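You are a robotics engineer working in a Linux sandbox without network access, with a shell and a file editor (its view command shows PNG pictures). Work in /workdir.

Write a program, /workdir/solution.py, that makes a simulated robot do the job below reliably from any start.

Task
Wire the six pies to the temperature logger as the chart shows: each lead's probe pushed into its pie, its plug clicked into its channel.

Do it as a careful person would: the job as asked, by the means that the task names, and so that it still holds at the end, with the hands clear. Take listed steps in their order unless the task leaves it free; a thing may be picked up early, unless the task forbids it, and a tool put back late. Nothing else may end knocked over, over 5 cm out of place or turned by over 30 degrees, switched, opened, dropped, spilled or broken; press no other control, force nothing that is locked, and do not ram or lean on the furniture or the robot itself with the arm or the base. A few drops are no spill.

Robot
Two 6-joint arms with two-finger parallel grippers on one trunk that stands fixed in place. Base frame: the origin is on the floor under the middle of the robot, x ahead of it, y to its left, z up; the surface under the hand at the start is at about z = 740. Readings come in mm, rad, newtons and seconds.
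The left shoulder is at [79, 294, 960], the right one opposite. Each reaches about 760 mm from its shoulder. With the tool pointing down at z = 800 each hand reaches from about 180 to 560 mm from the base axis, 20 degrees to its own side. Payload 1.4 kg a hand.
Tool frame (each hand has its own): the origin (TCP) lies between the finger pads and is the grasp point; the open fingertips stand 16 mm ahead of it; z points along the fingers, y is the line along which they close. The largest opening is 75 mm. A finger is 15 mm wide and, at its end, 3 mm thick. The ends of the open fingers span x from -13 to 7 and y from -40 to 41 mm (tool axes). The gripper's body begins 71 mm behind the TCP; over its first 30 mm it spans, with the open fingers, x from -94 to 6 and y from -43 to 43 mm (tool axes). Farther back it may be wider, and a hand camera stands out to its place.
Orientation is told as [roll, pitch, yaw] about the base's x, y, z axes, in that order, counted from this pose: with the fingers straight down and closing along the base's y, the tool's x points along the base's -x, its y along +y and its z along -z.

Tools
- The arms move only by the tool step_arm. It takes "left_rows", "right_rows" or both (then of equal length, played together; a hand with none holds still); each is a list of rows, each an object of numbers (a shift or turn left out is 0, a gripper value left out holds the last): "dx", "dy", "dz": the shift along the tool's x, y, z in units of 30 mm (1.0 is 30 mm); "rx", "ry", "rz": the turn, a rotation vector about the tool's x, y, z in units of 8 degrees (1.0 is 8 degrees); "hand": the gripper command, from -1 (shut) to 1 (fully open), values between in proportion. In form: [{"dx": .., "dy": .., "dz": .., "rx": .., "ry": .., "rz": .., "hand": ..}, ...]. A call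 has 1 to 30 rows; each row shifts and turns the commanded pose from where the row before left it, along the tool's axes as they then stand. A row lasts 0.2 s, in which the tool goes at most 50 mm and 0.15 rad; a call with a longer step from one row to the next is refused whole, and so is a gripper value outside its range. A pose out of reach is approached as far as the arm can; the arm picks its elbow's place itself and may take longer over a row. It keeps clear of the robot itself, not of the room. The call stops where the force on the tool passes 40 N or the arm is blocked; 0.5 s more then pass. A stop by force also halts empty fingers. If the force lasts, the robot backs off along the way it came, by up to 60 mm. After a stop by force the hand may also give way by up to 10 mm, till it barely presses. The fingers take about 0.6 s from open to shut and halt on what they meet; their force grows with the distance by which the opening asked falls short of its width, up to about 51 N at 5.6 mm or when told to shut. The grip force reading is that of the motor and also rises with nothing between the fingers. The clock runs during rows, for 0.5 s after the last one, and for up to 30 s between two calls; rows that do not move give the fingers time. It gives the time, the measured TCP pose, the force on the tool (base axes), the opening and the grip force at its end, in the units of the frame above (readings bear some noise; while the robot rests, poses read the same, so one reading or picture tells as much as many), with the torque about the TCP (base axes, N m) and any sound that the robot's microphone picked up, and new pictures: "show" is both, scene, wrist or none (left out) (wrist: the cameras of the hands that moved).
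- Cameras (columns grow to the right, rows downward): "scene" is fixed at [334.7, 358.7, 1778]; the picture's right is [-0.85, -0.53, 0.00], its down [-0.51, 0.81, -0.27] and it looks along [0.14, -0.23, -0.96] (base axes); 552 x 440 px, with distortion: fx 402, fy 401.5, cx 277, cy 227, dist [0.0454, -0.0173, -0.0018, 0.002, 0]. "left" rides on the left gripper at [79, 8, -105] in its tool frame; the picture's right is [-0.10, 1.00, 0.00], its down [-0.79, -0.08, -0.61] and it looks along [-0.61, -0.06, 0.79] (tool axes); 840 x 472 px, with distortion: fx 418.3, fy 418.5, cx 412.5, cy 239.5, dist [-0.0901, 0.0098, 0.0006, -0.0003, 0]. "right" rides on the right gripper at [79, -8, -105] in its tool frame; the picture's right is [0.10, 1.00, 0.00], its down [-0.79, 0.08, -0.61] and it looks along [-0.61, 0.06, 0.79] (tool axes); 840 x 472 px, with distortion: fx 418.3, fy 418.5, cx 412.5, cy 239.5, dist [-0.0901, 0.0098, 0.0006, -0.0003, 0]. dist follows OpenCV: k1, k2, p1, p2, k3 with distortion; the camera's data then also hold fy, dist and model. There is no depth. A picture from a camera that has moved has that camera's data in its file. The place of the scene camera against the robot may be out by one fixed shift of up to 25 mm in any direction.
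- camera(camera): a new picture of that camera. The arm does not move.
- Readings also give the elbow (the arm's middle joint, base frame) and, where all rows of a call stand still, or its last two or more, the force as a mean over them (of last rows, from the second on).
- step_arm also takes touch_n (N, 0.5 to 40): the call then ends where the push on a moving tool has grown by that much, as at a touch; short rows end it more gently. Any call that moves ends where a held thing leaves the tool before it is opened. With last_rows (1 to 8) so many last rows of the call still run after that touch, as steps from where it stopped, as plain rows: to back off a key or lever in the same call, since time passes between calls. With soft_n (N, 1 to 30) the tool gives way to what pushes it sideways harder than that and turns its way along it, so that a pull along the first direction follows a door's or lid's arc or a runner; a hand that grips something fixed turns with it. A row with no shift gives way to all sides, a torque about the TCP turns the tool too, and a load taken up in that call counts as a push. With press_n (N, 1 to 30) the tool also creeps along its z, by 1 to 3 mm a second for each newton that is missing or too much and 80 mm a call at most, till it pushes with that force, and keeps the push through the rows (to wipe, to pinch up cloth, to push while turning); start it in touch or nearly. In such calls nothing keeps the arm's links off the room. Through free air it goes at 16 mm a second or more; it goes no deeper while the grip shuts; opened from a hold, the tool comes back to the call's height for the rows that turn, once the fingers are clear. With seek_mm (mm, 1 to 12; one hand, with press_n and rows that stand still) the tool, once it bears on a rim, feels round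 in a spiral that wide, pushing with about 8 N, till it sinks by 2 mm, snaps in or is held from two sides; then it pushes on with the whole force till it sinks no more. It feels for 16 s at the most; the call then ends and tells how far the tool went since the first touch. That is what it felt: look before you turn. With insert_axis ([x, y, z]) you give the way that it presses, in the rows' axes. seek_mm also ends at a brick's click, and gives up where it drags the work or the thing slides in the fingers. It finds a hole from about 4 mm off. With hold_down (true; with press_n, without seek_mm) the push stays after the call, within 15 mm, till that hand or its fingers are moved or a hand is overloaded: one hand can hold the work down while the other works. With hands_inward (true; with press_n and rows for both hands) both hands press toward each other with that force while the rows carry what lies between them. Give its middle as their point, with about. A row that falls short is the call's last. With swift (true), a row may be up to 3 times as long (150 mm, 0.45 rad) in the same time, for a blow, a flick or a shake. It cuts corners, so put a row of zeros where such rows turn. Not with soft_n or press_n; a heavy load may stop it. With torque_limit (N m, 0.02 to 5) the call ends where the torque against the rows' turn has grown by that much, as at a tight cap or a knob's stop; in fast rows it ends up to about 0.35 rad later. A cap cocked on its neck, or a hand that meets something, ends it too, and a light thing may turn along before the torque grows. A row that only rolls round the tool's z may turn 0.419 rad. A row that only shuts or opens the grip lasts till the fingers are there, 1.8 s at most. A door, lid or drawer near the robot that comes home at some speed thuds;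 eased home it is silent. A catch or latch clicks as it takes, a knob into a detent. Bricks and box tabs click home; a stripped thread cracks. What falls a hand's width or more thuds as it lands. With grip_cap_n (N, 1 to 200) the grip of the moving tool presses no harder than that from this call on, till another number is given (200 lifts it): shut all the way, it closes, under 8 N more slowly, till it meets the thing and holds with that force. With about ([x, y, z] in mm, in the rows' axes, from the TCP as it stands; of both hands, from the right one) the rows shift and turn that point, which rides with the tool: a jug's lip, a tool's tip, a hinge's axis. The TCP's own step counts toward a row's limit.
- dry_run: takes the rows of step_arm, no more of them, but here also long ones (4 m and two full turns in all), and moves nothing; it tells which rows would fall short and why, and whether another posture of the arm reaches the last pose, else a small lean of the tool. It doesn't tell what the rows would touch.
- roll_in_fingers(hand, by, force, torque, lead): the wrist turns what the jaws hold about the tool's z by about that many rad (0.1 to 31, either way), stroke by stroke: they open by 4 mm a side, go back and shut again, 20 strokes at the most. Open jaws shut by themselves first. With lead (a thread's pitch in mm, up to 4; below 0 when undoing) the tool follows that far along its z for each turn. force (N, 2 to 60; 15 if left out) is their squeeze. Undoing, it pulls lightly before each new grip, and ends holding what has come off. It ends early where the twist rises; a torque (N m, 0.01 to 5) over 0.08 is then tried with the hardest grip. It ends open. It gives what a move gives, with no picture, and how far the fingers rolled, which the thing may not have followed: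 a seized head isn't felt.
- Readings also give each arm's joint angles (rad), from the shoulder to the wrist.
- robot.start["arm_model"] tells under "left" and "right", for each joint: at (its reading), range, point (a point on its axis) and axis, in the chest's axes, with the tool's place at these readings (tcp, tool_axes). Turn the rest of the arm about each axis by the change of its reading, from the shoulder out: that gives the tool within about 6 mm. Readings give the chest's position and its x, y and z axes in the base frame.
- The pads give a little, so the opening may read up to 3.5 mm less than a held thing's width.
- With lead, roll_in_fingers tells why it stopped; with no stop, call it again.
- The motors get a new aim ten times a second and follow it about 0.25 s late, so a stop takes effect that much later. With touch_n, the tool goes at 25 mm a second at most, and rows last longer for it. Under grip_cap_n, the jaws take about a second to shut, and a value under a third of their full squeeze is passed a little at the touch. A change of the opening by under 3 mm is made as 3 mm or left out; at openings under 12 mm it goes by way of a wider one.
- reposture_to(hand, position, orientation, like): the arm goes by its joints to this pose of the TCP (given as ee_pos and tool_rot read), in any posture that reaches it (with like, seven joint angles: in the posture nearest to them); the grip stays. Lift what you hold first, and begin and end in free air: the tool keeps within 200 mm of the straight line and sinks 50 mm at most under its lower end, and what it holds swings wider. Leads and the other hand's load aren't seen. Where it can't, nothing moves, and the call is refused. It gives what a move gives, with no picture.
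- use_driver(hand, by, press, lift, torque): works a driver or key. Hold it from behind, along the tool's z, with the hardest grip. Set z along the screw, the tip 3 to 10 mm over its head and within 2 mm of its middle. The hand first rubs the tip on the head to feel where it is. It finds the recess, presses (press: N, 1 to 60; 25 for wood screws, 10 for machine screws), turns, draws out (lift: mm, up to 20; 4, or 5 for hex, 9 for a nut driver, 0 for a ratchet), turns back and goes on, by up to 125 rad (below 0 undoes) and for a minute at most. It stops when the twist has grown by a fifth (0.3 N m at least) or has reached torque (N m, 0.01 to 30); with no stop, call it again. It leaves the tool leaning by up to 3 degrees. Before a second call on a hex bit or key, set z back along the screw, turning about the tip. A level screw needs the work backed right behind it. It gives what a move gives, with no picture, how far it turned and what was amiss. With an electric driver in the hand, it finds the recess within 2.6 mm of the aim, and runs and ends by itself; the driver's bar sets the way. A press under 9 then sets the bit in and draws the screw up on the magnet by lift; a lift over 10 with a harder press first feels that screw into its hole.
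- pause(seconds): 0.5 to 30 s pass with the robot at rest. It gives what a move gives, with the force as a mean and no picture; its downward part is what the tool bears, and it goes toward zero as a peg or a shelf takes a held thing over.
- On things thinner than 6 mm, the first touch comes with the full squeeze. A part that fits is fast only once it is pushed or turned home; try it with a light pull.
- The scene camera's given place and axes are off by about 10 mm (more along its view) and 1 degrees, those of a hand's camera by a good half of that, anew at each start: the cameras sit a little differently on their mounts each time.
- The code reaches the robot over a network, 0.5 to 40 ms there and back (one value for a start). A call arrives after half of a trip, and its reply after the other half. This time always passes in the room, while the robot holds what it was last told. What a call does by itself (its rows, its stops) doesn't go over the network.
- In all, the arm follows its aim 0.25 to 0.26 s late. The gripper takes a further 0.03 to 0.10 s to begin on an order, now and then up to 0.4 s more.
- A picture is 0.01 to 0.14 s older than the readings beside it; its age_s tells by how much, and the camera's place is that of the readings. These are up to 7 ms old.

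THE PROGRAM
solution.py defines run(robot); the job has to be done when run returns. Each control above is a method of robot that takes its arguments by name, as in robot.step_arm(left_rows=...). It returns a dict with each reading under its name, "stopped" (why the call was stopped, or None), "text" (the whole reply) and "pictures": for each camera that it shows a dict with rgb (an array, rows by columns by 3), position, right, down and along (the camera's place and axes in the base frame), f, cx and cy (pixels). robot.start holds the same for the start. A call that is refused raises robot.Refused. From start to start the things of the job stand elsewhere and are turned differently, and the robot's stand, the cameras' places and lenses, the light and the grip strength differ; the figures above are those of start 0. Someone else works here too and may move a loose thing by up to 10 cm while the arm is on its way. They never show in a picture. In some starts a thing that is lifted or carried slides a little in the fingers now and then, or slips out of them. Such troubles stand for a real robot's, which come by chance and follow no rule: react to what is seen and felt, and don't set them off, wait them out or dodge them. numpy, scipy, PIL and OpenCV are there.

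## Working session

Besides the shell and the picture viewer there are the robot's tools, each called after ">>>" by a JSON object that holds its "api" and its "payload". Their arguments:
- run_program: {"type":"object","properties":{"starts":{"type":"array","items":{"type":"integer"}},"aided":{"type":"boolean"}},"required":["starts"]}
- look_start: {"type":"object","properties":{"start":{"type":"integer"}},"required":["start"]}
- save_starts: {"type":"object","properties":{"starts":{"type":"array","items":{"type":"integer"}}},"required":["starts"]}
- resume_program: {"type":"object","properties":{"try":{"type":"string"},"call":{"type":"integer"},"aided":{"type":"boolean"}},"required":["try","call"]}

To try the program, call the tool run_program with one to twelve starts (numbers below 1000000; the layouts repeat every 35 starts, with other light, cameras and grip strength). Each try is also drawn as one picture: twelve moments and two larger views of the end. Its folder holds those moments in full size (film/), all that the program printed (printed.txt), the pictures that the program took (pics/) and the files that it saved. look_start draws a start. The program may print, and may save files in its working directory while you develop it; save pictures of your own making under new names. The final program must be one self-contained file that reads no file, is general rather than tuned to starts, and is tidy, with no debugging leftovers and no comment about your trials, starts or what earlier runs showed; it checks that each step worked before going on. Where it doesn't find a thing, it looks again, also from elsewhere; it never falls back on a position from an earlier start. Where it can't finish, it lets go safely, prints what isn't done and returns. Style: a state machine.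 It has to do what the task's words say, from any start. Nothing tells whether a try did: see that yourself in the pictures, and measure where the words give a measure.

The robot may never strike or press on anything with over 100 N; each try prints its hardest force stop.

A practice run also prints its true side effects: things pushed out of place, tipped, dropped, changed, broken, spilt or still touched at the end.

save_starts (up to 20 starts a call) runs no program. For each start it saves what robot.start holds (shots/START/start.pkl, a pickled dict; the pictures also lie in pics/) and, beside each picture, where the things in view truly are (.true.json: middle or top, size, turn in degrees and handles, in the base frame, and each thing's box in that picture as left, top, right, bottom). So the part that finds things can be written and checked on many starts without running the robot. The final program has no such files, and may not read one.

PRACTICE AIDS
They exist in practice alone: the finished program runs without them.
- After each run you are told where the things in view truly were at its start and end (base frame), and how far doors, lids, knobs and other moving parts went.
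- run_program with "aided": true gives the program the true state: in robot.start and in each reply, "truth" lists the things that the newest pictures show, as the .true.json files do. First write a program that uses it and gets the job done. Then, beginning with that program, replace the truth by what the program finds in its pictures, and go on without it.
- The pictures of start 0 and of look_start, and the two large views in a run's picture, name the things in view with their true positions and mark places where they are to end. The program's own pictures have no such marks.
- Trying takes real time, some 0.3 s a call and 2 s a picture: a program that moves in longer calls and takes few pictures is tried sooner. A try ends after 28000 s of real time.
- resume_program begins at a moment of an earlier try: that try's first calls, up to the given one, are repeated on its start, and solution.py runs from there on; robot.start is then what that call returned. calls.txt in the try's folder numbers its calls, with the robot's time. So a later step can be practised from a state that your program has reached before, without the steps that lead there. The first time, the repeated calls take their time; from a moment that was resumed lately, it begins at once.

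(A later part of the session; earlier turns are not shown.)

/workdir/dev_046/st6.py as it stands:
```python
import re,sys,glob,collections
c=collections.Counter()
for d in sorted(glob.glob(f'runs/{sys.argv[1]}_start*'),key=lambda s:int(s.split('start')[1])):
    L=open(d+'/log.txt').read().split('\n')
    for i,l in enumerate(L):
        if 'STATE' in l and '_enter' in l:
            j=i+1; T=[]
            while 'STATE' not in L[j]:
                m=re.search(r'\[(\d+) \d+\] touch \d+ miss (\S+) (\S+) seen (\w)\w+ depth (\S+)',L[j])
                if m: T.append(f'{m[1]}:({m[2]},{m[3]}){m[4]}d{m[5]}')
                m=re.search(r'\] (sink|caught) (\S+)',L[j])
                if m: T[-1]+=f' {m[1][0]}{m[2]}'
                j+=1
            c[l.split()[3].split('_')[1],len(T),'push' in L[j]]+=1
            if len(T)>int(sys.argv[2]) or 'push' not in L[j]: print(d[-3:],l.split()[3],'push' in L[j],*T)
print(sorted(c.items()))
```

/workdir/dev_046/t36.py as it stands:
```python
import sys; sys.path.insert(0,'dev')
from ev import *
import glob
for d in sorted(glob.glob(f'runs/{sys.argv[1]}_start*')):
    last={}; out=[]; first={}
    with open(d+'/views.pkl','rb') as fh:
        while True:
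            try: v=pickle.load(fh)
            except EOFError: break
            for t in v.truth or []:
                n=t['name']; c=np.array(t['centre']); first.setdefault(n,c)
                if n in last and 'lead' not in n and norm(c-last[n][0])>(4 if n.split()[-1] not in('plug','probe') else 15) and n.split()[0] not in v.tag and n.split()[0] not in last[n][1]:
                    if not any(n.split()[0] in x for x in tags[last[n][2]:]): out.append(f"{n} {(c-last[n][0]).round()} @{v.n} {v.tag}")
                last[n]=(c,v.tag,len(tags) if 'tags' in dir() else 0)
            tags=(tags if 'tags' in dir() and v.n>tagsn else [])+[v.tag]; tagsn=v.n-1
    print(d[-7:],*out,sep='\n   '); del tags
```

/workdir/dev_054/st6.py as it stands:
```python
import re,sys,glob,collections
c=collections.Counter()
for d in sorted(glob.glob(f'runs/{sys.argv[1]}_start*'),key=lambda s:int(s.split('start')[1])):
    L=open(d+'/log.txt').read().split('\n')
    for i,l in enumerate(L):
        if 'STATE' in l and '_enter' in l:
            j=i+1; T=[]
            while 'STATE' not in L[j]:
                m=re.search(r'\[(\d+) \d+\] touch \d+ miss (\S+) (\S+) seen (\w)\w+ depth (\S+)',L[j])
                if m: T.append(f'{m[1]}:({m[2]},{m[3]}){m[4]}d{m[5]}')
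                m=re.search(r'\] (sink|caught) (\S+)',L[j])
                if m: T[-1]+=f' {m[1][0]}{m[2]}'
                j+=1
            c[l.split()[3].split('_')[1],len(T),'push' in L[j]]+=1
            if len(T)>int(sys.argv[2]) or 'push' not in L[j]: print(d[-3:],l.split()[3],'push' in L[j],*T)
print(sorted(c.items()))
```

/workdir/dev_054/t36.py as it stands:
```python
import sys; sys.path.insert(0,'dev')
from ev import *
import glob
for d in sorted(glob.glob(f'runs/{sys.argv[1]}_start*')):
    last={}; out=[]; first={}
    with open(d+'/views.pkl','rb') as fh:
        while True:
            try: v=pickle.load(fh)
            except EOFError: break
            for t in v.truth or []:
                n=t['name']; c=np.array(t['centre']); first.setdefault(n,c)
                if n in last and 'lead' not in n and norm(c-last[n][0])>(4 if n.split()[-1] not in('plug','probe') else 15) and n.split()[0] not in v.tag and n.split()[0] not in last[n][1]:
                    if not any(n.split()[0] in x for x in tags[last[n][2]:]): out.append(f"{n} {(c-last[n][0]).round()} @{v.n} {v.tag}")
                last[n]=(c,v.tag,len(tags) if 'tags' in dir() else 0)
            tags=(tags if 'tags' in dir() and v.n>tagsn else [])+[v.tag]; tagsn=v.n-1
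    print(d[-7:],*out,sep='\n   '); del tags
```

>>> {"api": "run_program", "payload": {"starts": [595,598,599,601,602,606,608,614,617,623,626,627], "aided": true}}

```text
start 595: the program ran to its end; ended at 952 s after 1005 calls; force stops 0; side effects: none; picture: runs/055_start595/film.png
truly, at the start (base frame, mm): red lead middle [533.0, 528.0, 743.0]; red probe middle [404.0, 489.0, 746.0], turned -65.0 degrees; red plug middle [426.0, 457.0, 746.0], turned -65.0 degrees; blue lead middle [609.0, 324.0, 743.0]; blue probe middle [493.0, 390.0, 746.0], turned -112.0 degrees; blue plug middle [485.0, 353.0, 746.0], turned -112.0 degrees; green lead middle [584.0, 234.0, 743.0]; green probe middle [461.0, 289.0, 746.0], turned -106.0 degrees; green plug middle [457.0, 250.0, 746.0], turned -106.0 degrees; black lead middle [498.0, -160.0, 743.0]; black probe middle [372.0, -112.0, 746.0], turned -103.0 degrees; black plug middle [370.0, -150.0, 746.0], turned -103.0 degrees; white lead middle [580.0, -225.0, 743.0]; white probe middle [446.0, -222.0, 746.0], turned -83.0 degrees; white plug middle [456.0, -260.0, 746.0], turned -83.0 degrees; purple lead middle [537.0, -385.0, 743.0]
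truly, at the end (base frame, mm): red lead middle [505.0, 131.0, 833.0]; red probe middle [393.0, 167.0, 798.0], turned -95.0 degrees; red plug middle [559.0, 89.0, 807.0], turned -38.0 degrees; blue lead middle [561.0, 89.0, 827.0]; blue probe middle [475.0, 160.0, 798.0], turned -92.0 degrees; blue plug middle [566.0, 18.0, 807.0], turned -104.0 degrees; green lead middle [488.0, 166.0, 820.0]; green probe middle [386.0, 86.0, 798.0], turned -135.0 degrees; green plug middle [552.0, 161.0, 807.0], turned -89.0 degrees; black lead middle [526.0, 163.0, 818.0]; black probe middle [468.0, 79.0, 798.0], turned -51.0 degrees; black plug middle [555.0, 125.0, 807.0], turned -17.0 degrees; white lead middle [491.0, 78.0, 830.0]; white probe middle [380.0, 4.0, 798.0], turned -61.0 degrees; white plug middle [563.0, 53.0, 807.0], turned -32.0 degrees; purple lead middle [526.0, -3.0, 822.0]
all six pies are wired

start 598: the program ran to its end; ended at 942 s after 1039 calls; force stops 0; side effects: none; picture: runs/055_start598/film.png
truly, at the start (base frame, mm): red lead middle [463.0, 359.0, 743.0]; red probe middle [332.0, 412.0, 746.0], turned -104.0 degrees; red plug middle [342.0, 370.0, 746.0], turned -108.0 degrees; blue lead middle [519.0, 331.0, 744.0]; blue probe middle [382.0, 302.0, 746.0], turned -75.0 degrees; blue plug middle [423.0, 250.0, 746.0], turned -63.0 degrees; green lead middle [434.0, 129.0, 743.0]; green probe middle [308.0, 166.0, 746.0], turned -104.0 degrees; green plug middle [305.0, 128.0, 746.0], turned -104.0 degrees; black lead middle [551.0, -160.0, 743.0]; black probe middle [426.0, -209.0, 746.0], turned -60.0 degrees; black plug middle [451.0, -239.0, 746.0], turned -60.0 degrees; white lead middle [404.0,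 -294.0, 743.0]; white probe middle [270.0, -289.0, 746.0], turned -84.0 degrees; white plug middle [280.0, -326.0, 746.0], turned -84.0 degrees; purple lead middle [438.0, -464.0, 743.0]
truly, at the end (base frame, mm): red lead middle [371.0, 15.0, 819.0]; red probe middle [279.0, 50.0, 798.0], turned -167.0 degrees; red plug middle [454.0, -16.0, 807.0], turned 5.0 degrees; blue lead middle [408.0, -52.0, 821.0]; blue probe middle [361.0, 48.0, 798.0], turned -117.0 degrees; blue plug middle [440.0, -86.0, 807.0], turned -51.0 degrees; green lead middle [375.0, 29.0, 830.0]; green probe middle [277.0, -32.0, 798.0], turned 101.0 degrees; green plug middle [469.0, 55.0, 807.0], turned -103.0 degrees; black lead middle [418.0, 57.0, 809.0]; black probe middle [359.0, -34.0, 798.0], turned -51.0 degrees; black plug middle [462.0, 19.0, 807.0], turned -55.0 degrees; white lead middle [375.0, -40.0, 827.0]; white probe middle [275.0, -114.0, 798.0], turned -1.0 degrees; white plug middle [447.0, -51.0, 807.0], turned 20.0 degrees; purple lead middle [396.0, -123.0, 817.0]
all six pies are wired

start 599: the program ran to its end; ended at 1001 s after 1106 calls; force stops 0; side effects: none; picture: runs/055_start599/film.png
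truly, at the start (base frame, mm): red lead middle [373.0, 365.0, 746.0]; red probe middle [253.0, 422.0, 746.0], turned -109.0 degrees; red plug middle [246.0, 384.0, 746.0], turned -109.0 degrees; blue lead middle [526.0, 399.0, 743.0]; blue probe middle [404.0, 343.0, 746.0], turned -57.0 degrees; blue plug middle [430.0, 314.0, 746.0], turned -57.0 degrees; green lead middle [476.0, 175.0, 743.0]; green probe middle [359.0, 241.0, 746.0], turned -111.0 degrees; green plug middle [351.0, 203.0, 746.0], turned -111.0 degrees; black lead middle [562.0, -205.0, 742.0]; black probe middle [438.0, -188.0, 746.0], turned -92.0 degrees; black plug middle [443.0, -227.0, 746.0], turned -92.0 degrees; white lead middle [369.0, -226.0, 742.0]; white probe middle [243.0, -177.0, 746.0], turned -84.0 degrees; white plug middle [253.0, -214.0, 746.0], turned -84.0 degrees; purple lead middle [425.0, -410.0, 743.0]
truly, at the end (base frame, mm): red lead middle [387.0, 53.0, 832.0]; red probe middle [280.0, 94.0, 798.0], turned -97.0 degrees; red plug middle [451.0, 48.0, 807.0], turned -9.0 degrees; blue lead middle [452.0, 40.0, 824.0]; blue probe middle [362.0, 96.0, 798.0], turned -141.0 degrees; blue plug middle [466.0, -23.0, 807.0], turned -64.0 degrees; green lead middle [378.0, 85.0, 833.0]; green probe middle [282.0, 12.0, 798.0], turned -134.0 degrees; green plug middle [436.0, 118.0, 807.0], turned -100.0 degrees; black lead middle [421.0, 113.0, 830.0]; black probe middle [364.0, 15.0, 798.0], turned -55.0 degrees; black plug middle [444.0, 83.0, 807.0], turned -53.0 degrees; white lead middle [394.0, 0.0, 815.0]; white probe middle [285.0, -70.0, 798.0], turned -22.0 degrees; white plug middle [459.0, 13.0, 807.0], turned -59.0 degrees; purple lead middle [427.0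, -61.0, 820.0]
pick: the fingers did not close on the red probe alone
all six pies are wired

start 601: the program ran to its end; ended at 1138 s after 1162 calls; force stops 0; side effects: none; picture: runs/055_start601/film.png
truly, at the start (base frame, mm): red lead middle [476.0, 477.0, 747.0]; red probe middle [350.0, 519.0, 746.0], turned -101.0 degrees; red plug middle [349.0, 480.0, 746.0], turned -102.0 degrees; blue lead middle [560.0, 496.0, 743.0]; blue probe middle [436.0, 446.0, 746.0], turned -60.0 degrees; blue plug middle [461.0, 417.0, 746.0], turned -60.0 degrees; green lead middle [467.0, 415.0, 743.0]; green probe middle [343.0, 362.0, 746.0], turned -59.0 degrees; green plug middle [368.0, 333.0, 746.0], turned -58.0 degrees; black lead middle [616.0, -81.0, 743.0]; black probe middle [483.0, -89.0, 746.0], turned -80.0 degrees; black plug middle [495.0, -125.0, 746.0], turned -80.0 degrees; white lead middle [632.0, -158.0, 743.0]; white probe middle [500.0, -186.0, 746.0], turned -68.0 degrees; white plug middle [520.0, -219.0, 746.0], turned -68.0 degrees; purple lead middle [508.0, -251.0, 742.0]
truly, at the end (base frame, mm): red lead middle [513.0, 148.0, 828.0]; red probe middle [396.0, 158.0, 798.0], turned -97.0 degrees; red plug middle [581.0, 145.0, 807.0], turned 17.0 degrees; blue lead middle [548.0, 151.0, 829.0]; blue probe middle [478.0, 162.0, 798.0], turned -119.0 degrees; blue plug middle [585.0, 73.0, 807.0], turned -76.0 degrees; green lead middle [486.0, 166.0, 814.0]; green probe middle [400.0, 76.0, 798.0], turned 138.0 degrees; green plug middle [578.0, 217.0, 807.0], turned -112.0 degrees; black lead middle [517.0, 187.0, 814.0]; black probe middle [482.0, 80.0, 798.0], turned -55.0 degrees; black plug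 middle [580.0, 181.0, 807.0], turned -29.0 degrees; white lead middle [511.0, 94.0, 828.0]; white probe middle [404.0, -6.0, 798.0], turned -60.0 degrees; white plug middle [583.0, 110.0, 807.0], turned -35.0 degrees; purple lead middle [576.0, -29.0, 828.0]
seek: the blue probe is not found
all six pies are wired

start 602: the program ran to its end; ended at 910 s after 1019 calls; force stops 0; side effects: none; picture: runs/055_start602/film.png
truly, at the start (base frame, mm): red lead middle [412.0, 420.0, 743.0]; red probe middle [288.0, 470.0, 746.0], turned -104.0 degrees; red plug middle [285.0, 432.0, 746.0], turned -104.0 degrees; blue lead middle [559.0, 332.0, 743.0]; blue probe middle [440.0, 394.0, 746.0], turned -112.0 degrees; blue plug middle [433.0, 354.0, 746.0], turned -108.0 degrees; green lead middle [419.0, 258.0, 743.0]; green probe middle [293.0, 305.0, 746.0], turned -102.0 degrees; green plug middle [291.0, 266.0, 746.0], turned -102.0 degrees; black lead middle [432.0, -165.0, 743.0]; black probe middle [311.0, -138.0, 746.0], turned -112.0 degrees; black plug middle [303.0, -175.0, 746.0], turned -112.0 degrees; white lead middle [541.0, -215.0, 743.0]; white probe middle [410.0, -187.0, 746.0], turned -94.0 degrees; white plug middle [414.0, -225.0, 746.0], turned -94.0 degrees; purple lead middle [436.0, -277.0, 743.0]
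truly, at the end (base frame, mm): red lead middle [470.0, 112.0, 839.0]; red plug middle [532.0, 102.0, 807.0], turned -49.0 degrees; blue lead middle [503.0, 81.0, 831.0]; blue probe middle [429.0, 166.0, 798.0], turned -99.0 degrees; blue plug middle [533.0, 30.0, 807.0], turned -135.0 degrees; green lead middle [467.0, 124.0, 821.0]; green plug middle [531.0, 174.0, 807.0], turned -88.0 degrees; black lead middle [505.0, 48.0, 807.0]; black probe middle [443.0, 85.0, 798.0], turned -68.0 degrees; black plug middle [532.0, 138.0, 807.0], turned 6.0 degrees; white lead middle [489.0, 68.0, 840.0]; white probe middle [375.0, -9.0, 798.0], turned -61.0 degrees; white plug middle [533.0, 66.0, 807.0], turned -40.0 degrees; purple lead middle [532.0, -43.0, 811.0]; purple probe middle [456.0, 4.0, 798.0], turned -101.0 degrees; purple plug middle [534.0, -6.0, 807.0], turned -79.0 degrees
all six pies are wired

start 606: the program ran to its end; ended at 969 s after 1045 calls; force stops 0; side effects: none; picture: runs/055_start606/film.png
truly, at the start (base frame, mm): red lead middle [447.0, 508.0, 743.0]; red probe middle [317.0, 476.0, 746.0], turned -68.0 degrees; red plug middle [337.0, 443.0, 746.0], turned -68.0 degrees; blue lead middle [442.0, 279.0, 743.0]; blue probe middle [329.0, 343.0, 746.0], turned -120.0 degrees; blue plug middle [315.0, 307.0, 746.0], turned -120.0 degrees; green lead middle [549.0, 191.0, 743.0]; green probe middle [429.0, 236.0, 746.0], turned -114.0 degrees; green plug middle [419.0, 199.0, 746.0], turned -114.0 degrees; black lead middle [512.0, -219.0, 742.0]; black probe middle [420.0, -198.0, 746.0], turned -104.0 degrees; black plug middle [416.0, -237.0, 746.0], turned -104.0 degrees; white lead middle [379.0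, -239.0, 743.0]; white probe middle [266.0, -167.0, 746.0], turned -114.0 degrees; white plug middle [256.0, -205.0, 746.0], turned -114.0 degrees; purple lead middle [542.0, -317.0, 743.0]
truly, at the end (base frame, mm): red lead middle [400.0, 63.0, 838.0]; red plug middle [468.0, 38.0, 807.0], turned -108.0 degrees; blue lead middle [451.0, 58.0, 835.0]; blue probe middle [357.0, 100.0, 801.0], turned -112.0 degrees; blue plug middle [469.0, -34.0, 807.0], turned -15.0 degrees; green lead middle [389.0, 24.0, 836.0]; green probe middle [278.0, 15.0, 798.0], turned 175.0 degrees; green plug middle [466.0, 110.0, 807.0], turned -103.0 degrees; black lead middle [419.0, 103.0, 834.0]; black probe middle [360.0, 18.0, 798.0], turned -52.0 degrees; black plug middle [467.0, 74.0, 807.0], turned 0.0 degrees; white lead middle [399.0, -6.0, 824.0]; white probe middle [281.0, -67.0, 798.0], turned -23.0 degrees; white plug middle [469.0, 2.0, 807.0], turned -8.0 degrees; purple lead middle [440.0, -97.0, 807.0]; purple probe middle [362.0, -64.0, 798.0], turned -97.0 degrees
all six pies are wired

start 608: the program ran to its end; ended at 925 s after 999 calls; force stops 0; side effects: none; picture: runs/055_start608/film.png
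truly, at the start (base frame, mm): red lead middle [372.0, 471.0, 743.0]; red probe middle [250.0, 527.0, 746.0], turned -106.0 degrees; red plug middle [245.0, 489.0, 746.0], turned -106.0 degrees; blue lead middle [512.0, 407.0, 744.0]; blue probe middle [385.0, 449.0, 746.0], turned -97.0 degrees; blue plug middle [383.0, 413.0, 746.0], turned -99.0 degrees; green lead middle [447.0, 378.0, 743.0]; green probe middle [316.0, 349.0, 746.0], turned -69.0 degrees; green plug middle [336.0, 316.0, 746.0], turned -69.0 degrees; black lead middle [449.0, -96.0, 743.0]; black probe middle [317.0, -74.0, 746.0], turned -91.0 degrees; black plug middle [322.0, -111.0, 746.0], turned -89.0 degrees; white lead middle [421.0, -134.0, 743.0]; white probe middle [290.0, -163.0, 746.0], turned -69.0 degrees; white plug middle [310.0, -196.0, 746.0], turned -69.0 degrees; purple lead middle [497.0, -276.0, 743.0]
truly, at the end (base frame, mm): red lead middle [421.0, 147.0, 836.0]; red probe middle [303.0, 172.0, 798.0], turned -122.0 degrees; red plug middle [483.0, 118.0, 807.0], turned -70.0 degrees; blue lead middle [484.0, 122.0, 838.0]; blue probe middle [385.0, 172.0, 798.0], turned -129.0 degrees; blue plug middle [486.0, 45.0, 807.0], turned -17.0 degrees; green lead middle [400.0, 169.0, 828.0]; green probe middle [303.0, 90.0, 798.0], turned 109.0 degrees; green plug middle [479.0, 189.0, 807.0], turned -106.0 degrees; black lead middle [466.0, 88.0, 822.0]; black probe middle [385.0, 90.0, 798.0], turned -57.0 degrees; black plug middle [481.0, 153.0, 807.0], turned -24.0 degrees; white lead middle [439.0, 66.0, 832.0]; white probe middle [303.0, 8.0, 798.0], turned -59.0 degrees; white plug middle [484.0, 81.0, 807.0], turned -94.0 degrees; purple lead middle [443.0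, 17.0, 821.0]
all six pies are wired

start 614: the program ran to its end; ended at 954 s after 1068 calls; force stops 0; side effects: none; picture: runs/055_start614/film.png
truly, at the start (base frame, mm): red lead middle [385.0, 367.0, 743.0]; red probe middle [267.0, 433.0, 746.0], turned -111.0 degrees; red plug middle [260.0, 395.0, 746.0], turned -111.0 degrees; blue lead middle [402.0, 318.0, 744.0]; blue probe middle [272.0, 345.0, 746.0], turned -102.0 degrees; blue plug middle [275.0, 313.0, 746.0], turned -94.0 degrees; green lead middle [487.0, 126.0, 743.0]; green probe middle [390.0, 218.0, 746.0], turned -125.0 degrees; green plug middle [373.0, 184.0, 746.0], turned -125.0 degrees; black lead middle [388.0, -177.0, 743.0]; black probe middle [254.0, -187.0, 746.0], turned -77.0 degrees; black plug middle [268.0, -222.0, 746.0], turned -77.0 degrees; white lead middle [452.0, -241.0, 743.0]; white probe middle [321.0, -270.0, 746.0], turned -69.0 degrees; white plug middle [340.0, -304.0, 746.0], turned -69.0 degrees; purple lead middle [465.0, -354.0, 743.0]
truly, at the end (base frame, mm): red lead middle [409.0, 66.0, 817.0]; red probe middle [297.0, 83.0, 798.0], turned -137.0 degrees; red plug middle [468.0, 5.0, 807.0], turned -45.0 degrees; blue lead middle [435.0, -14.0, 822.0]; blue probe middle [379.0, 79.0, 798.0], turned -114.0 degrees; blue plug middle [468.0, -67.0, 807.0], turned 62.0 degrees; green lead middle [386.0, 73.0, 808.0]; green probe middle [293.0, 1.0, 798.0], turned 85.0 degrees; green plug middle [468.0, 77.0, 807.0], turned -101.0 degrees; black lead middle [448.0, 76.0, 813.0]; black probe middle [375.0, -3.0, 798.0], turned -54.0 degrees; black plug middle [468.0, 41.0, 807.0], turned -62.0 degrees; white lead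 middle [405.0, -5.0, 832.0]; white probe middle [289.0, -81.0, 798.0], turned -57.0 degrees; white plug middle [468.0, -31.0, 807.0], turned -40.0 degrees; purple lead middle [428.0, -85.0, 821.0]
all six pies are wired

start 617: the program ran to its end; ended at 970 s after 1054 calls; force stops 0; side effects: none; picture: runs/055_start617/film.png
truly, at the start (base frame, mm): red lead middle [498.0, 352.0, 743.0]; red probe middle [372.0, 398.0, 746.0], turned -101.0 degrees; red plug middle [370.0, 359.0, 746.0], turned -101.0 degrees; blue lead middle [353.0, 269.0, 743.0]; blue probe middle [219.0, 275.0, 746.0], turned -84.0 degrees; blue plug middle [229.0, 238.0, 746.0], turned -84.0 degrees; green lead middle [465.0, 171.0, 743.0]; green probe middle [333.0, 149.0, 746.0], turned -72.0 degrees; green plug middle [351.0, 115.0, 746.0], turned -72.0 degrees; black lead middle [448.0, -242.0, 743.0]; black probe middle [314.0, -252.0, 746.0], turned -57.0 degrees; black plug middle [340.0, -280.0, 746.0], turned -57.0 degrees; white lead middle [377.0, -362.0, 743.0]; white probe middle [244.0, -369.0, 746.0], turned -78.0 degrees; white plug middle [257.0, -405.0, 746.0], turned -78.0 degrees; purple lead middle [347.0, -533.0, 743.0]
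truly, at the end (base frame, mm): red lead middle [338.0, -79.0, 843.0]; red probe middle [239.0, 3.0, 798.0], turned -173.0 degrees; red plug middle [422.0, -62.0, 807.0], turned 2.0 degrees; blue lead middle [403.0, -45.0, 838.0]; blue probe middle [321.0, 3.0, 798.0], turned -127.0 degrees; blue plug middle [422.0, -134.0, 807.0], turned 36.0 degrees; green lead middle [341.0, -83.0, 862.0]; green probe middle [238.0, -79.0, 798.0], turned 93.0 degrees; green plug middle [422.0, 10.0, 807.0], turned -117.0 degrees; black lead middle [433.0, -24.0, 827.0]; black probe middle [320.0, -79.0, 798.0], turned -52.0 degrees; black plug middle [422.0, -26.0, 807.0], turned -70.0 degrees; white lead middle [347.0, -80.0, 822.0]; white probe middle [238.0, -161.0, 798.0], turned -56.0 degrees; white plug middle [422.0, -98.0, 807.0], turned -12.0 degrees; purple lead middle [376.0, -117.0, 804.0]
all six pies are wired

start 623: the program ran to its end; ended at 1050 s after 1135 calls; force stops 0; side effects: none; picture: runs/055_start623/film.png
truly, at the start (base frame, mm): red lead middle [528.0, 427.0, 744.0]; red probe middle [405.0, 484.0, 746.0], turned -119.0 degrees; red plug middle [413.0, 462.0, 746.0], turned -124.0 degrees; blue lead middle [518.0, 443.0, 743.0]; blue probe middle [397.0, 384.0, 746.0], turned -54.0 degrees; blue plug middle [425.0, 356.0, 746.0], turned -60.0 degrees; green lead middle [427.0, 329.0, 742.0]; green probe middle [291.0, 334.0, 746.0], turned -68.0 degrees; green plug middle [311.0, 301.0, 746.0], turned -68.0 degrees; black lead middle [444.0, -144.0, 744.0]; black probe middle [313.0, -116.0, 746.0], turned -95.0 degrees; black plug middle [317.0, -153.0, 746.0], turned -88.0 degrees; white lead middle [387.0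, -194.0, 743.0]; white probe middle [254.0, -216.0, 746.0], turned -73.0 degrees; white plug middle [271.0, -250.0, 746.0], turned -72.0 degrees; purple lead middle [467.0, -415.0, 743.0]
truly, at the end (base frame, mm): red lead middle [402.0, 125.0, 831.0]; red probe middle [285.0, 148.0, 798.0], turned -178.0 degrees; red plug middle [460.0, 81.0, 807.0], turned -15.0 degrees; blue lead middle [440.0, 92.0, 836.0]; blue probe middle [367.0, 147.0, 798.0], turned -142.0 degrees; blue plug middle [464.0, 9.0, 807.0], turned -173.0 degrees; green lead middle [403.0, 95.0, 831.0]; green probe middle [284.0, 66.0, 798.0], turned 47.0 degrees; green plug middle [455.0, 153.0, 807.0], turned -94.0 degrees; black lead middle [423.0, 154.0, 817.0]; black probe middle [366.0, 65.0, 798.0], turned -17.0 degrees; black plug middle [458.0, 117.0, 807.0], turned -34.0 degrees; white lead middle [398.0, 66.0, 833.0]; white plug middle [462.0, 45.0, 807.0], turned -34.0 degrees; purple lead middle [426.0, -15.0, 822.0]; purple probe middle [365.0, -17.0, 798.0], turned -92.0 degrees
seek: the blue plug is not found
seek: the blue plug is not found
all six pies are wired

start 626: the program ran to its end; ended at 979 s after 1076 calls; force stops 1, the hardest at 40 N; side effects: none; picture: runs/055_start626/film.png
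truly, at the start (base frame, mm): red lead middle [446.0, 317.0, 743.0]; red probe middle [325.0, 382.0, 746.0], turned -112.0 degrees; red plug middle [324.0, 342.0, 746.0], turned -107.0 degrees; blue lead middle [449.0, 243.0, 743.0]; blue probe middle [320.0, 282.0, 746.0], turned -101.0 degrees; blue plug middle [322.0, 244.0, 746.0], turned -95.0 degrees; green lead middle [540.0, 118.0, 743.0]; green probe middle [430.0, 195.0, 746.0], turned -116.0 degrees; green plug middle [419.0, 158.0, 746.0], turned -116.0 degrees; black lead middle [447.0, -178.0, 743.0]; black probe middle [313.0, -186.0, 746.0], turned -78.0 degrees; black plug middle [327.0, -222.0, 746.0], turned -78.0 degrees; white lead middle [578.0, -228.0, 743.0]; white probe middle [445.0, -215.0, 746.0], turned -87.0 degrees; white plug middle [452.0, -253.0, 746.0], turned -87.0 degrees; purple lead middle [443.0, -416.0, 743.0]
truly, at the end (base frame, mm): red lead middle [467.0, 26.0, 841.0]; red probe middle [344.0, 59.0, 798.0], turned -145.0 degrees; red plug middle [530.0, -9.0, 807.0], turned 10.0 degrees; blue lead middle [516.0, 2.0, 835.0]; blue probe middle [426.0, 60.0, 798.0], turned -111.0 degrees; blue plug middle [526.0, -81.0, 807.0], turned 65.0 degrees; green lead middle [457.0, 13.0, 842.0]; green probe middle [345.0, -23.0, 798.0], turned 57.0 degrees; green plug middle [534.0, 63.0, 807.0], turned -103.0 degrees; black lead middle [510.0, 54.0, 807.0]; black probe middle [428.0, -22.0, 798.0], turned -62.0 degrees; black plug middle [532.0, 27.0, 807.0], turned -70.0 degrees; white lead middle [455.0, -27.0, 826.0]; white probe middle [347.0, -105.0, 798.0], turned -41.0 degrees; white plug middle [528.0, -45.0, 807.0], turned -16.0 degrees; purple lead middle [483.0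, -112.0, 819.0]
all six pies are wired

start 627: the program ran to its end; ended at 1158 s after 1112 calls; force stops 0; side effects: none; picture: runs/055_start627/film.png
truly, at the start (base frame, mm): red lead middle [506.0, 410.0, 743.0]; red probe middle [369.0, 424.0, 746.0], turned -90.0 degrees; red plug middle [383.0, 390.0, 746.0], turned -82.0 degrees; blue lead middle [502.0, 374.0, 743.0]; blue probe middle [366.0, 338.0, 746.0], turned -68.0 degrees; blue plug middle [398.0, 310.0, 746.0], turned -73.0 degrees; green lead middle [517.0, 200.0, 743.0]; green probe middle [385.0, 221.0, 746.0], turned -91.0 degrees; green plug middle [390.0, 183.0, 746.0], turned -91.0 degrees; black lead middle [417.0, -197.0, 743.0]; black probe middle [287.0, -163.0, 746.0], turned -96.0 degrees; black plug middle [289.0, -201.0, 746.0], turned -96.0 degrees; white lead middle [506.0, -323.0, 743.0]; white probe middle [386.0, -262.0, 746.0], turned -108.0 degrees; white plug middle [380.0, -300.0, 746.0], turned -108.0 degrees; purple lead middle [556.0, -442.0, 743.0]
truly, at the end (base frame, mm): red lead middle [456.0, 81.0, 842.0]; red probe middle [333.0, 103.0, 798.0], turned -4.0 degrees; red plug middle [529.0, 44.0, 807.0], turned 76.0 degrees; blue lead middle [489.0, 42.0, 825.0]; blue probe middle [415.0, 107.0, 798.0], turned -138.0 degrees; blue plug middle [530.0, -28.0, 807.0], turned -111.0 degrees; green lead middle [455.0, 29.0, 840.0]; green probe middle [338.0, 21.0, 798.0], turned 147.0 degrees; green plug middle [527.0, 116.0, 807.0], turned -98.0 degrees; black lead middle [479.0, 117.0, 814.0]; black probe middle [419.0, 26.0, 798.0], turned -54.0 degrees; black plug middle [528.0, 80.0, 807.0], turned 6.0 degrees; white lead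 middle [450.0, 24.0, 826.0]; white probe middle [342.0, -61.0, 798.0], turned -62.0 degrees; white plug middle [530.0, 8.0, 807.0], turned -10.0 degrees; purple lead middle [485.0, -57.0, 820.0]
seek: the red probe is not found
seek: the red probe is not found
all six pies are wired
```

```bash
cd /workdir; cp -r dev dev_055; python3 dev/t70.py 055; python3 dev/t36.py 055; python3 dev/st6.py 055 5; grep -h TROUBLE runs/055*/log.txt; cat dev/t70.py
```

```text
055_start595 black plug 1 0
055_start599 black plug 1 0
055_start606 blue probe 2 3
055_start626 black plug 1 0
12 132
tart595
tart598
tart599
   green plug [ 2. -6. 18.] @399 white_plug_unhook
   green probe [-42.  30.   0.] @426 white_plug_unhook
   green plug [-78.  31.  -1.] @426 white_plug_unhook
   green plug [  0.   2. -17.] @451 white_plug_release
   black plug [-16.  -5.   0.] @629 green_plug_swing
   red probe [21. -2.  1.] @776 blue_probe_lift
   red plug [15. -2.  3.] @776 blue_probe_lift
   red probe [  75. -133.   17.] @779 blue_probe_swing
   red plug [  28. -104.   15.] @779 blue_probe_swing
   red probe [  6. -47. -22.] @793 blue_probe_hover
   red plug [ 36. -92.  -8.] @793 blue_probe_hover
tart601
   blue plug [ 17. -62.   0.] @552 green_plug_swing
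   blue plug [ 56. -63.   1.] @578 green_plug_hover
   blue plug [-13.  15.   1.] @634 green_probe_lift
   blue plug [ -9. -33.   2.] @637 green_probe_swing
   blue plug [-44. -31.   4.] @653 green_probe_hover
   green probe [  2. -27.   0.] @910 blue_plug_retreat
   black probe [  2. -27.   0.] @910 blue_plug_retreat
   white probe [  1. -28.   0.] @910 blue_plug_retreat
tart602
tart606
tart608
   white probe [72. 71.  0.] @188 black_plug_hover
   white plug [67. 84.  1.] @188 black_plug_hover
tart614
   green plug [ 1. -4. 17.] @383 white_plug_unhook
   green probe [-38.  42.   0.] @418 white_plug_unhook
   green plug [-71.  51.   0.] @418 white_plug_unhook
   green plug [  2.   2. -18.] @443 white_plug_release
tart617
tart623
   red plug [-19. -10.  -3.] @713 blue_probe_swing
   red plug [  9. -19.   0.] @731 blue_probe_hover
   blue plug [-29.  15.   1.] @896 red_probe_hover
   blue plug [19. 23.  2.] @985 red_plug_hover
tart626
   green plug [ 2. -1. 17.] @389 white_plug_unhook
   green probe [-42.  28.   0.] @418 white_plug_unhook
   green plug [-81.  41.   0.] @418 white_plug_unhook
   green plug [  0.   0. -17.] @443 white_plug_release
tart627
   red plug [ -3. -15.   1.] @707 blue_probe_swing
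   red probe [ 33. -32.   0.] @727 blue_probe_hover
   red plug [17. -3. -3.] @727 blue_probe_hover
   red probe [  36. -128.    0.] @808 blue_plug_hover
   red plug [  37. -107.    1.] @808 blue_plug_hover
595 white_plug_enter True 333:(-2.3,0.9)Td3.0 338:(0.5,-0.0)Td2.3 s5.3 c15.8 348:(-0.1,2.7)Td2.6 352:(3.3,-1.8)Td0.5 358:(-0.9,-0.3)Td-0.3 364:(2.4,-1.6)Td0.8 s3.0 372:(9.4,0.3)Td1.1 s11.5 c4.0 c6.9
598 purple_probe_enter True 498:(-8.4,-0.7)Td-0.5 503:(0.1,-0.6)Td0.2 509:(0.5,-0.0)Td-0.0 515:(0.6,-0.1)Td0.4 521:(-1.3,-0.7)Td0.3 527:(2.3,-0.4)Td0.0 533:(8.1,0.8)Td0.1 539:(0.9,-0.0)Td3.7 s10.6 c2.7 c5.1
606 white_plug_enter True 342:(0.7,-0.4)Td3.9 347:(0.5,0.5)Td3.6 s5.7 c10.2 357:(0.9,1.1)Td4.5 s5.7 c18.8 367:(-0.2,-0.1)Td4.3 s6.4 c15.0 377:(-0.6,0.6)Td3.9 s6.0 c13.6 387:(1.9,-0.3)Td4.7 s6.2 c13.5 397:(11.7,-0.1)Td5.6 s14.1 c2.8 c6.2
[(('plug', 2, True), 68), (('plug', 3, True), 2), (('plug', 7, True), 2), (('probe', 2, True), 67), (('probe', 3, True), 2), (('probe', 5, True), 2), (('probe', 8, True), 1)]
[936 841] TROUBLE the fingers did not close on the red probe alone
[738 710] TROUBLE the blue probe is not found
[806 736] TROUBLE the blue plug is not found
[847 786] TROUBLE the blue plug is not found
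[881 870] TROUBLE the red probe is not found
[930 976] TROUBLE the red probe is not found
import sys,re,pickle,glob,numpy as np; sys.path.insert(0,'/workdir/dev')
from core import *
n=0;runs=0
for d in sorted(sum((glob.glob(f'runs/{r}_*') for r in sys.argv[1:]),[])):
    try: fh=open(d+'/views.pkl','rb')
    except OSError: continue
    T={};done=set();runs+=1
    while 1:
        try: v=pickle.load(fh)
        except EOFError: break
        if v.tag.endswith('release'): done.add(' '.join(v.tag.split('_')[:2]))
        for t in v.truth or []:
            if t['name'] in done: T.setdefault(t['name'],[]).append(int(t['centre'][2]))
    for k,z in T.items():
        n+=1; s=807 if 'plug' in k else 798
        if max(z[0],z[-1])>s: print(d[5:],k,z[0]-s,z[-1]-s)
print(runs,n)
```

View /workdir/runs/055_start606/film.png

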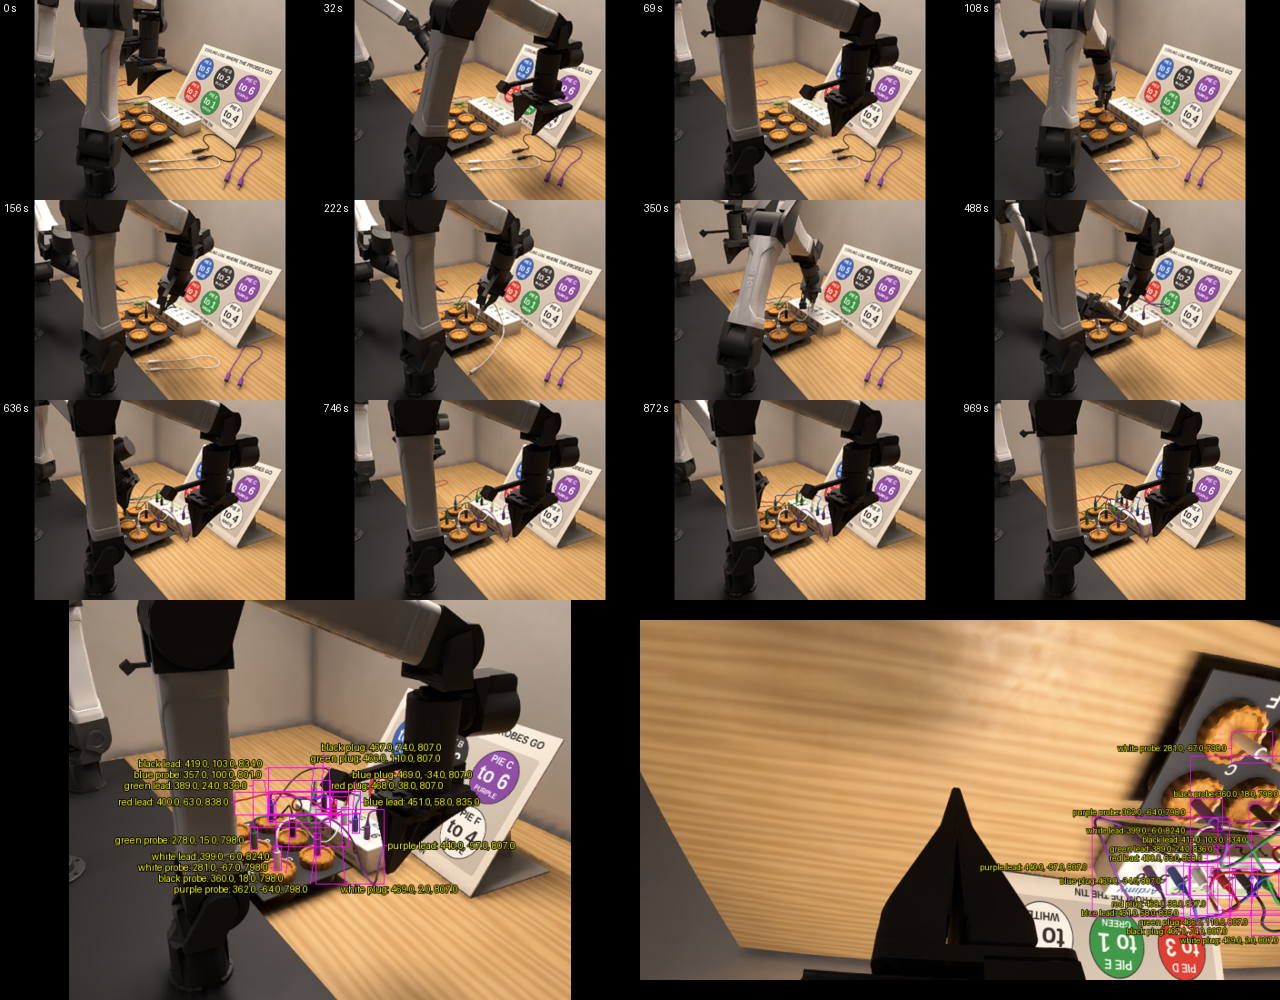

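```bash
cd /workdir; cat dev/crop.py | head -40; grep -n -A42 "STATE blue_probe_hover" runs/055_start606/log.txt | cut -c1-190; python3 dev/crop.py 055_606:blue_probe
```

```text
# python3 dev/crop.py run:task ...  crops round the hole for the last hover/enter views and the release view
import sys; sys.path.insert(0,'dev')
from ev import *
rows=[]
for a in sys.argv[1:]:
    run,task=a.split(':'); vs=[v for v in views(run.replace('_','_start')) if v.tag.startswith(task) and v.tag.endswith(('hover','enter','push','release'))]
    c,k=task.split('_'); i="ABCDEF".index(CHART[c][0]) if k=='probe' else 5+CHART[c][1]
    vs=vs[:3]+vs[-2:]; ims=[]
    for v in vs:
        h=Rig.holes_at(v.tin,v.logger)[i]; rel=v.tag.endswith('release')
        im=cv2.resize(H.draw(load(v),[],None,50 if rel else 150,3 if rel else 1,[h+(0 if rel else 20)*UP]),(300,300)); cv2.putText(im,f'{run} {v.n} {v.tag}',(3,13),0,.45,(0,255,255),1); ims.append(im)
    rows.append(np.hstack(ims))
cv2.imwrite('tmp/m.png',np.vstack(rows))
632:[755 696] STATE blue_probe_hover cpu35
633-[755 696] stance [-34.8   0. ] merit 1.00
634-[758 698] marks 0 [1, 4] [1, 4] [ 1.1 -0.4  0.7 -0.8] merit 7.7
635-[758 698] STATE blue_probe_enter cpu36
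636-[759 699] nudge left asked 13.6 left [0.5 1.6 0.8] F [ 0.2  1.1 -0.1]
637-[760 699] in hand [-0.2 -0.1  6.7] swing 33.4 skew 0.1 farther 5.8 q0.49 gain0.05 seen0.83 w10.3 needle 1.00
638-[760 699] as before [-0.1  0.1 -2.1]
639-[760 699] marks 0 [1, 4] [1, 4] [-0.3  0.3 -0.5 -0.7] merit 7.8
640-[764 703] in hand [ 1.  -0.   7.1] swing 32.6 skew -0.2 farther 3.1 q0.46 gain0.03 seen0.81 w10.3 needle 1.00
641-[764 703] as before [ 0.4 -0.2 -1.3]
642-[764 703] marks 0 [1, 4] [1, 4] [-0.4  0.3 -0.6 -0.5] merit 7.9
643-[764 703] touch 0 miss -7.1 -2.1 seen True depth -0.5 by reading [-5.6 -2.2 -0.5] [ 1.  -1.3  2.6]
644-[764 703] brush 0.0
645-[769 710] in hand [ 0.1 -0.   6.8] swing 33.2 skew -0.2 farther 4.9 q0.47 gain0.04 seen0.81 w10.3 needle 1.00
646-[769 710] as before [-0.  -0.1 -1.9]
647-[769 710] marks 0 [1, 4] [1, 4] [ 1.5 -0.  -0.5 -0.5] merit 7.8
648-[769 710] touch 1 miss -0.8 0.6 seen True depth -0.1 by reading [-1.4 -0.2 -0.1] [ 1.2 -2.   4.1]
649-[771 713] stir 4.0 [-0.8  1.8 -4.1] [ 0.9 -2.2  1.1]
650-[773 714] sink 11.0 [ 1.4 -1.4  1.2]
651-[775 715] caught 1.5 [1.  1.1 0.1] [-2.  -2.6  0.4]
652-[777 716] caught 4.4 [-1.3 -2.6  0.4] [1.2 1.5 0.9]
653-[779 717] STATE blue_probe_push cpu36
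654-[781 718] press 8 depth 15.1 [ 0.1  0.3 -4.8] [ 1.4 -1.6  3.4] 3 None False
655-[783 720] press 12 depth 19.9 [-1.3  0.6 -9.7] [ 0.7 -0.5  6.3] 3 None False
656-[785 721] press 16 depth 29.4 [ -2.5   2.4 -19.3] [ 1.1 -0.9  8.4] 3 None False
657-[787 722] press 20 depth 31.7 [ -3.    2.2 -21.6] [-2.2  0.1 20.6] 3 None False
658-[789 726] press 20 depth 33.7 [ -1.5   1.9 -23.6] [-2.9  0.3 21. ] 17 None False
659-[791 730] press 24 depth 38.8 [ -4.4   3.9 -28.8] [-2.5 -0.8 22.9] 17 None False
660-[793 734] press 28 depth 43.1 [ -5.6   4.8 -33.1] [-3.4  1.7 28.1] 17 None True
661-[795 735] press 28 depth 43.8 [ -5.6   4.4 -33.8] [-5.1  1.6 31.6] 3 None True
662-[797 736] press 14.0 depth 37.1 [ -0.3   0.1 -26.9] [-2.7  0.6 20.4] 3 None True
663-[799 738] press 4 depth 34.7 [  0.7  -0.5 -24.5] [-3.1  1.6  5.7] 3 None True
664-[800 738] STATE blue_probe_release cpu36
665-[805 744] STATE choose cpu37 [357.0, 100.0, 800.0] 1
666-[805 744] STATE blue_plug_seek cpu37
667-[807 746] ends blue | plug [307.2 295.  745.9] -60 q0.70 s1.01 l0.42 f1.00 True
668-[809 748] ends blue | plug [305.5 296.3 745.9] -60 q0.63 s0.92 l0.45 f1.00 True
669-[809 748] STATE blue_plug_approach cpu37 [306.0, 299.0, 746.0] 90
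670-[809 748] grasp plan [0. 0.] gap 49 room 0.44 cost 0
671-[809 748] grasp plan [0. 0.] gap 49 room 0.44 cost 0
672-[812 750] refit [2.3 0.5 0. ] -60.0 q0.83 seen1.00
673-[812 750] STATE blue_plug_pick cpu37
674-[812 750] landing [18.5  7.5] [13.5  4.5]
```

View /workdir/tmp/m.png

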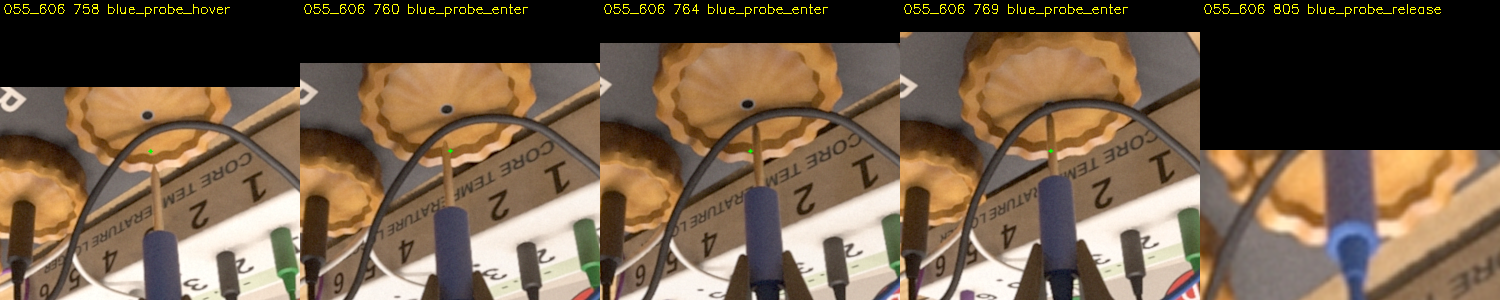

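```bash
cd /workdir; grep -n -B32 "TROUBLE the blue probe is not found" runs/055_start601/log.txt | grep -E "ends|STATE|TROUBLE" | cut -c1-230; grep -n -B32 -m1 "TROUBLE the blue plug is not found" runs/055_start623/log.txt | grep -E "ends|STATE|TROUBLE"| cut -c1-230;  grep -n -B32 -m1 "TROUBLE the red probe is not found" runs/055_start627/log.txt | grep -E "ends|STATE|TROUBLE"| cut -c1-230; grep -h -E "STATE (blue_probe_approach)" runs/055_start601/log.txt;  grep -h -E "STATE (blue_plug_approach)" runs/055_start623/log.txt; grep -h -E "STATE (red_probe_approach)" runs/055_start627/log.txt
```

```text
590-[700 647] ends blue | probe [456.6 438.6 745.9] -33 q0.69 s0.95 l0.02 f1.00 False | plug [471.3 434.  745.9] 169 q0.40 s0.64 l0.08 f0.69 False
591-[702 649] ends blue | plug [454.3 436.3 745.9] -33 q0.85 s1.07 l0.13 f1.00 False
592-[704 651] ends blue | plug [454.1 437.6 745.9] -33 q0.80 s0.95 l0.04 f1.00 False
593-[706 652] ends blue | probe [455.5 437.9 745.9] -33 q0.80 s1.03 l0.08 f1.00 False
594-[708 654] ends blue | plug [455.6 437.9 745.9] -33 q0.81 s1.02 l0.10 f1.00 False
597-[710 656] ends blue | plug [458.4 435.5 747.1] -36 q0.80 s1.06 l0.09 f1.00 False | probe [477.6 226.8 748. ] 1 q0.63 s0.88 l0.27 f1.00 False
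598-[712 660] ends blue | plug [469.9 229.4 748.3] 2 q0.75 s0.93 l0.00 f1.00 False
599-[714 665] ends blue | plug [454.8 439.4 748.8] -32 q0.83 s1.04 l0.11 f1.00 False
602-[716 668] ends blue | plug [454.1 437.5 750.3] -45 q0.78 s1.06 l0.50 f1.00 True | probe [455.4 429.5 761.3] 177 q0.49 s0.67 l0.16 f0.95 False
603-[718 671] ends blue
606-[720 676] ends blue | plug [449.3 436.4 753.5] -44 q0.78 s1.01 l0.09 f1.00 False | probe [472.  227.9 747.4] 0 q0.57 s0.97 l0.07 f1.00 False
607-[722 682] ends blue | plug [467.1 234.  754.1] 13 q0.73 s0.80 l0.19 f1.00 True
608-[724 686] ends blue | plug [456.  437.6 748.5] -32 q0.80 s0.99 l0.14 f1.00 False
609-[726 689] ends blue | plug [452.4 439.6 752.9] -31 q0.50 s0.64 l0.19 f1.00 False
610-[728 692] ends blue | plug [455.1 437.4 747. ] -33 q0.80 s0.90 l0.00 f1.00 False
611-[730 696] ends blue | plug [453.7 439.6 749.3] -33 q0.83 s1.04 l0.17 f1.00 False
612-[732 699] ends blue
615-[734 701] ends blue | probe [452.3 437.4 746. ] -33 q0.89 s1.04 l0.07 f1.00 False | plug [467.7 234.8 756.2] 174 q0.53 s0.70 l0.02 f0.82 False
616-[736 707] ends blue | plug [455.2 437.2 748.8] -33 q0.81 s1.03 l0.13 f1.00 False
619-[738 710] ends blue | plug [458.5 437.8 747. ] -35 q0.80 s1.09 l0.55 f1.00 True | plug [474.7 229.  749.4] 3 q0.73 s0.90 l0.16 f1.00 True
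620:[738 710] TROUBLE the blue probe is not found
649-[752 676] STATE blue_probe_push cpu35
658-[769 686] STATE blue_probe_release cpu35
659-[774 691] STATE choose cpu35 [367.0, 159.0, 798.0] 0
660-[774 691] STATE blue_plug_seek cpu35
661-[776 693] ends blue
662-[778 695] ends blue
663-[780 696] ends blue
664-[782 697] ends blue
665-[784 698] ends blue | plug [415.3 171.9 755.7] 124 q0.48 s0.57 l0.55 f0.86 True
666-[786 703] ends blue
667-[788 707] ends blue
668-[790 708] ends blue | plug [320.4 202.9 747.3] 8 q0.52 s0.70 l0.29 f0.69 True
669-[792 712] ends blue | plug [317.3 203.4 748.6] 20 q0.61 s0.78 l0.35 f1.00 True
670-[794 716] ends blue
671-[796 719] ends blue | plug [379.7 201.5 749.2] -69 q0.48 s0.64 l0.03 f0.74 False
672-[798 723] ends blue | plug [396.9 134.2 748.8] 97 q0.43 s0.53 l0.21 f0.78 False
673-[800 729] ends blue
674-[802 731] ends blue
675-[804 734] ends blue
676-[806 736] ends blue
677:[806 736] TROUBLE the blue plug is not found
734-[853 788] ends red | probe [441.1 278.9 745.9] -80 q0.79 s1.21 l0.32 f0.65 True | plug [425.4 284.6 745.9] -69 q0.83 s1.18 l0.48 f0.74 True | plug [460.2 198.6 745.9] -71 q0.49 s0.66 l0.08 f0.66 False | plug [441.4 257.2 745.9
737-[855 789] ends red | probe [441.3 279.3 745.9] -80 q0.83 s1.21 l0.44 f0.65 True | plug [425.6 285.3 745.9] -69 q0.87 s1.18 l0.55 f0.74 True | plug [460.4 201.5 745.9] -72 q0.48 s0.68 l0.08 f0.61 False | plug [440.3 258.9 745.9
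739-[857 792] ends red | plug [425.2 282.8 746.4] -66 q0.80 s1.13 l0.53 f0.67 True | plug [433.1 269.4 756.6] 113 q0.48 s0.58 l0.10 f0.74 True
742-[859 800] ends red | plug [426.5 284.3 747.3] -68 q0.68 s1.00 l0.39 f0.71 True | plug [439.3 262.2 753.6] 131 q0.43 s0.52 l0.03 f1.00 False
743-[861 804] ends red
746-[863 806] ends red | plug [426.2 282.6 746.8] -69 q0.85 s1.19 l0.62 f0.70 True | probe [440.9 276.5 747.1] -79 q0.60 s1.05 l0.17 f0.65 True | plug [439.5 264.7 753.5] 98 q0.52 s0.62 l0.15 f0.76 True
749-[865 812] ends red | plug [424.1 286.1 748.7] -70 q0.83 s1.21 l0.48 f0.74 True | plug [439.  267.2 746.9] -77 q0.55 s0.76 l0.17 f0.89 True | probe [491.4  86.9 765.6] 116 q0.40 s0.72 l0.19 f0.71 False
750-[867 821] ends red
751-[869 828] ends red | plug [425.4 285.6 748. ] -69 q0.75 s1.12 l0.67 f0.74 True
752-[871 836] ends red | plug [427.  287.6 747.3] -67 q0.71 s0.96 l0.15 f0.75 False
755-[873 842] ends red | probe [440.6 278.8 747.9] -81 q0.70 s1.08 l0.20 f0.66 True | plug [425.3 283.7 748.1] -69 q0.76 s1.07 l0.52 f0.75 True | plug [440.4 257.4 754.2] 99 q0.49 s0.64 l0.03 f0.65 False
758-[875 848] ends red | plug [439.9 261.9 760.6] 104 q0.60 s0.80 l0.26 f0.83 True | plug [512.6  58.1 751.7] 124 q0.45 s0.69 l0.00 f0.71 False | plug [455.9 217.1 759.1] -75 q0.40 s0.61 l0.13 f0.61 False
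759-[877 857] ends red
762-[879 861] ends red | plug [425.5 284.4 747. ] -69 q0.80 s0.80 l0.04 f0.76 False | plug [440.5 260.1 753.3] -77 q0.55 s0.80 l0.14 f0.94 True | plug [439. 284. 756.] -87 q0.51 s0.74 l0.32 f0.66 True | plug [459.3 204.4 751.9] -7
763-[881 870] ends red
764:[881 870] TROUBLE the red probe is not found
[795 800] STATE blue_probe_approach cpu114 [432.0, 446.0, 746.0] 90
[1026 944] STATE blue_plug_approach cpu80 [319.0, 227.0, 751.0] 67
[1055 973] STATE blue_plug_approach cpu84 [318.0, 224.0, 750.0] 71
[1030 1082] STATE red_probe_approach cpu168 [457.0, 258.0, 747.0] 82
```

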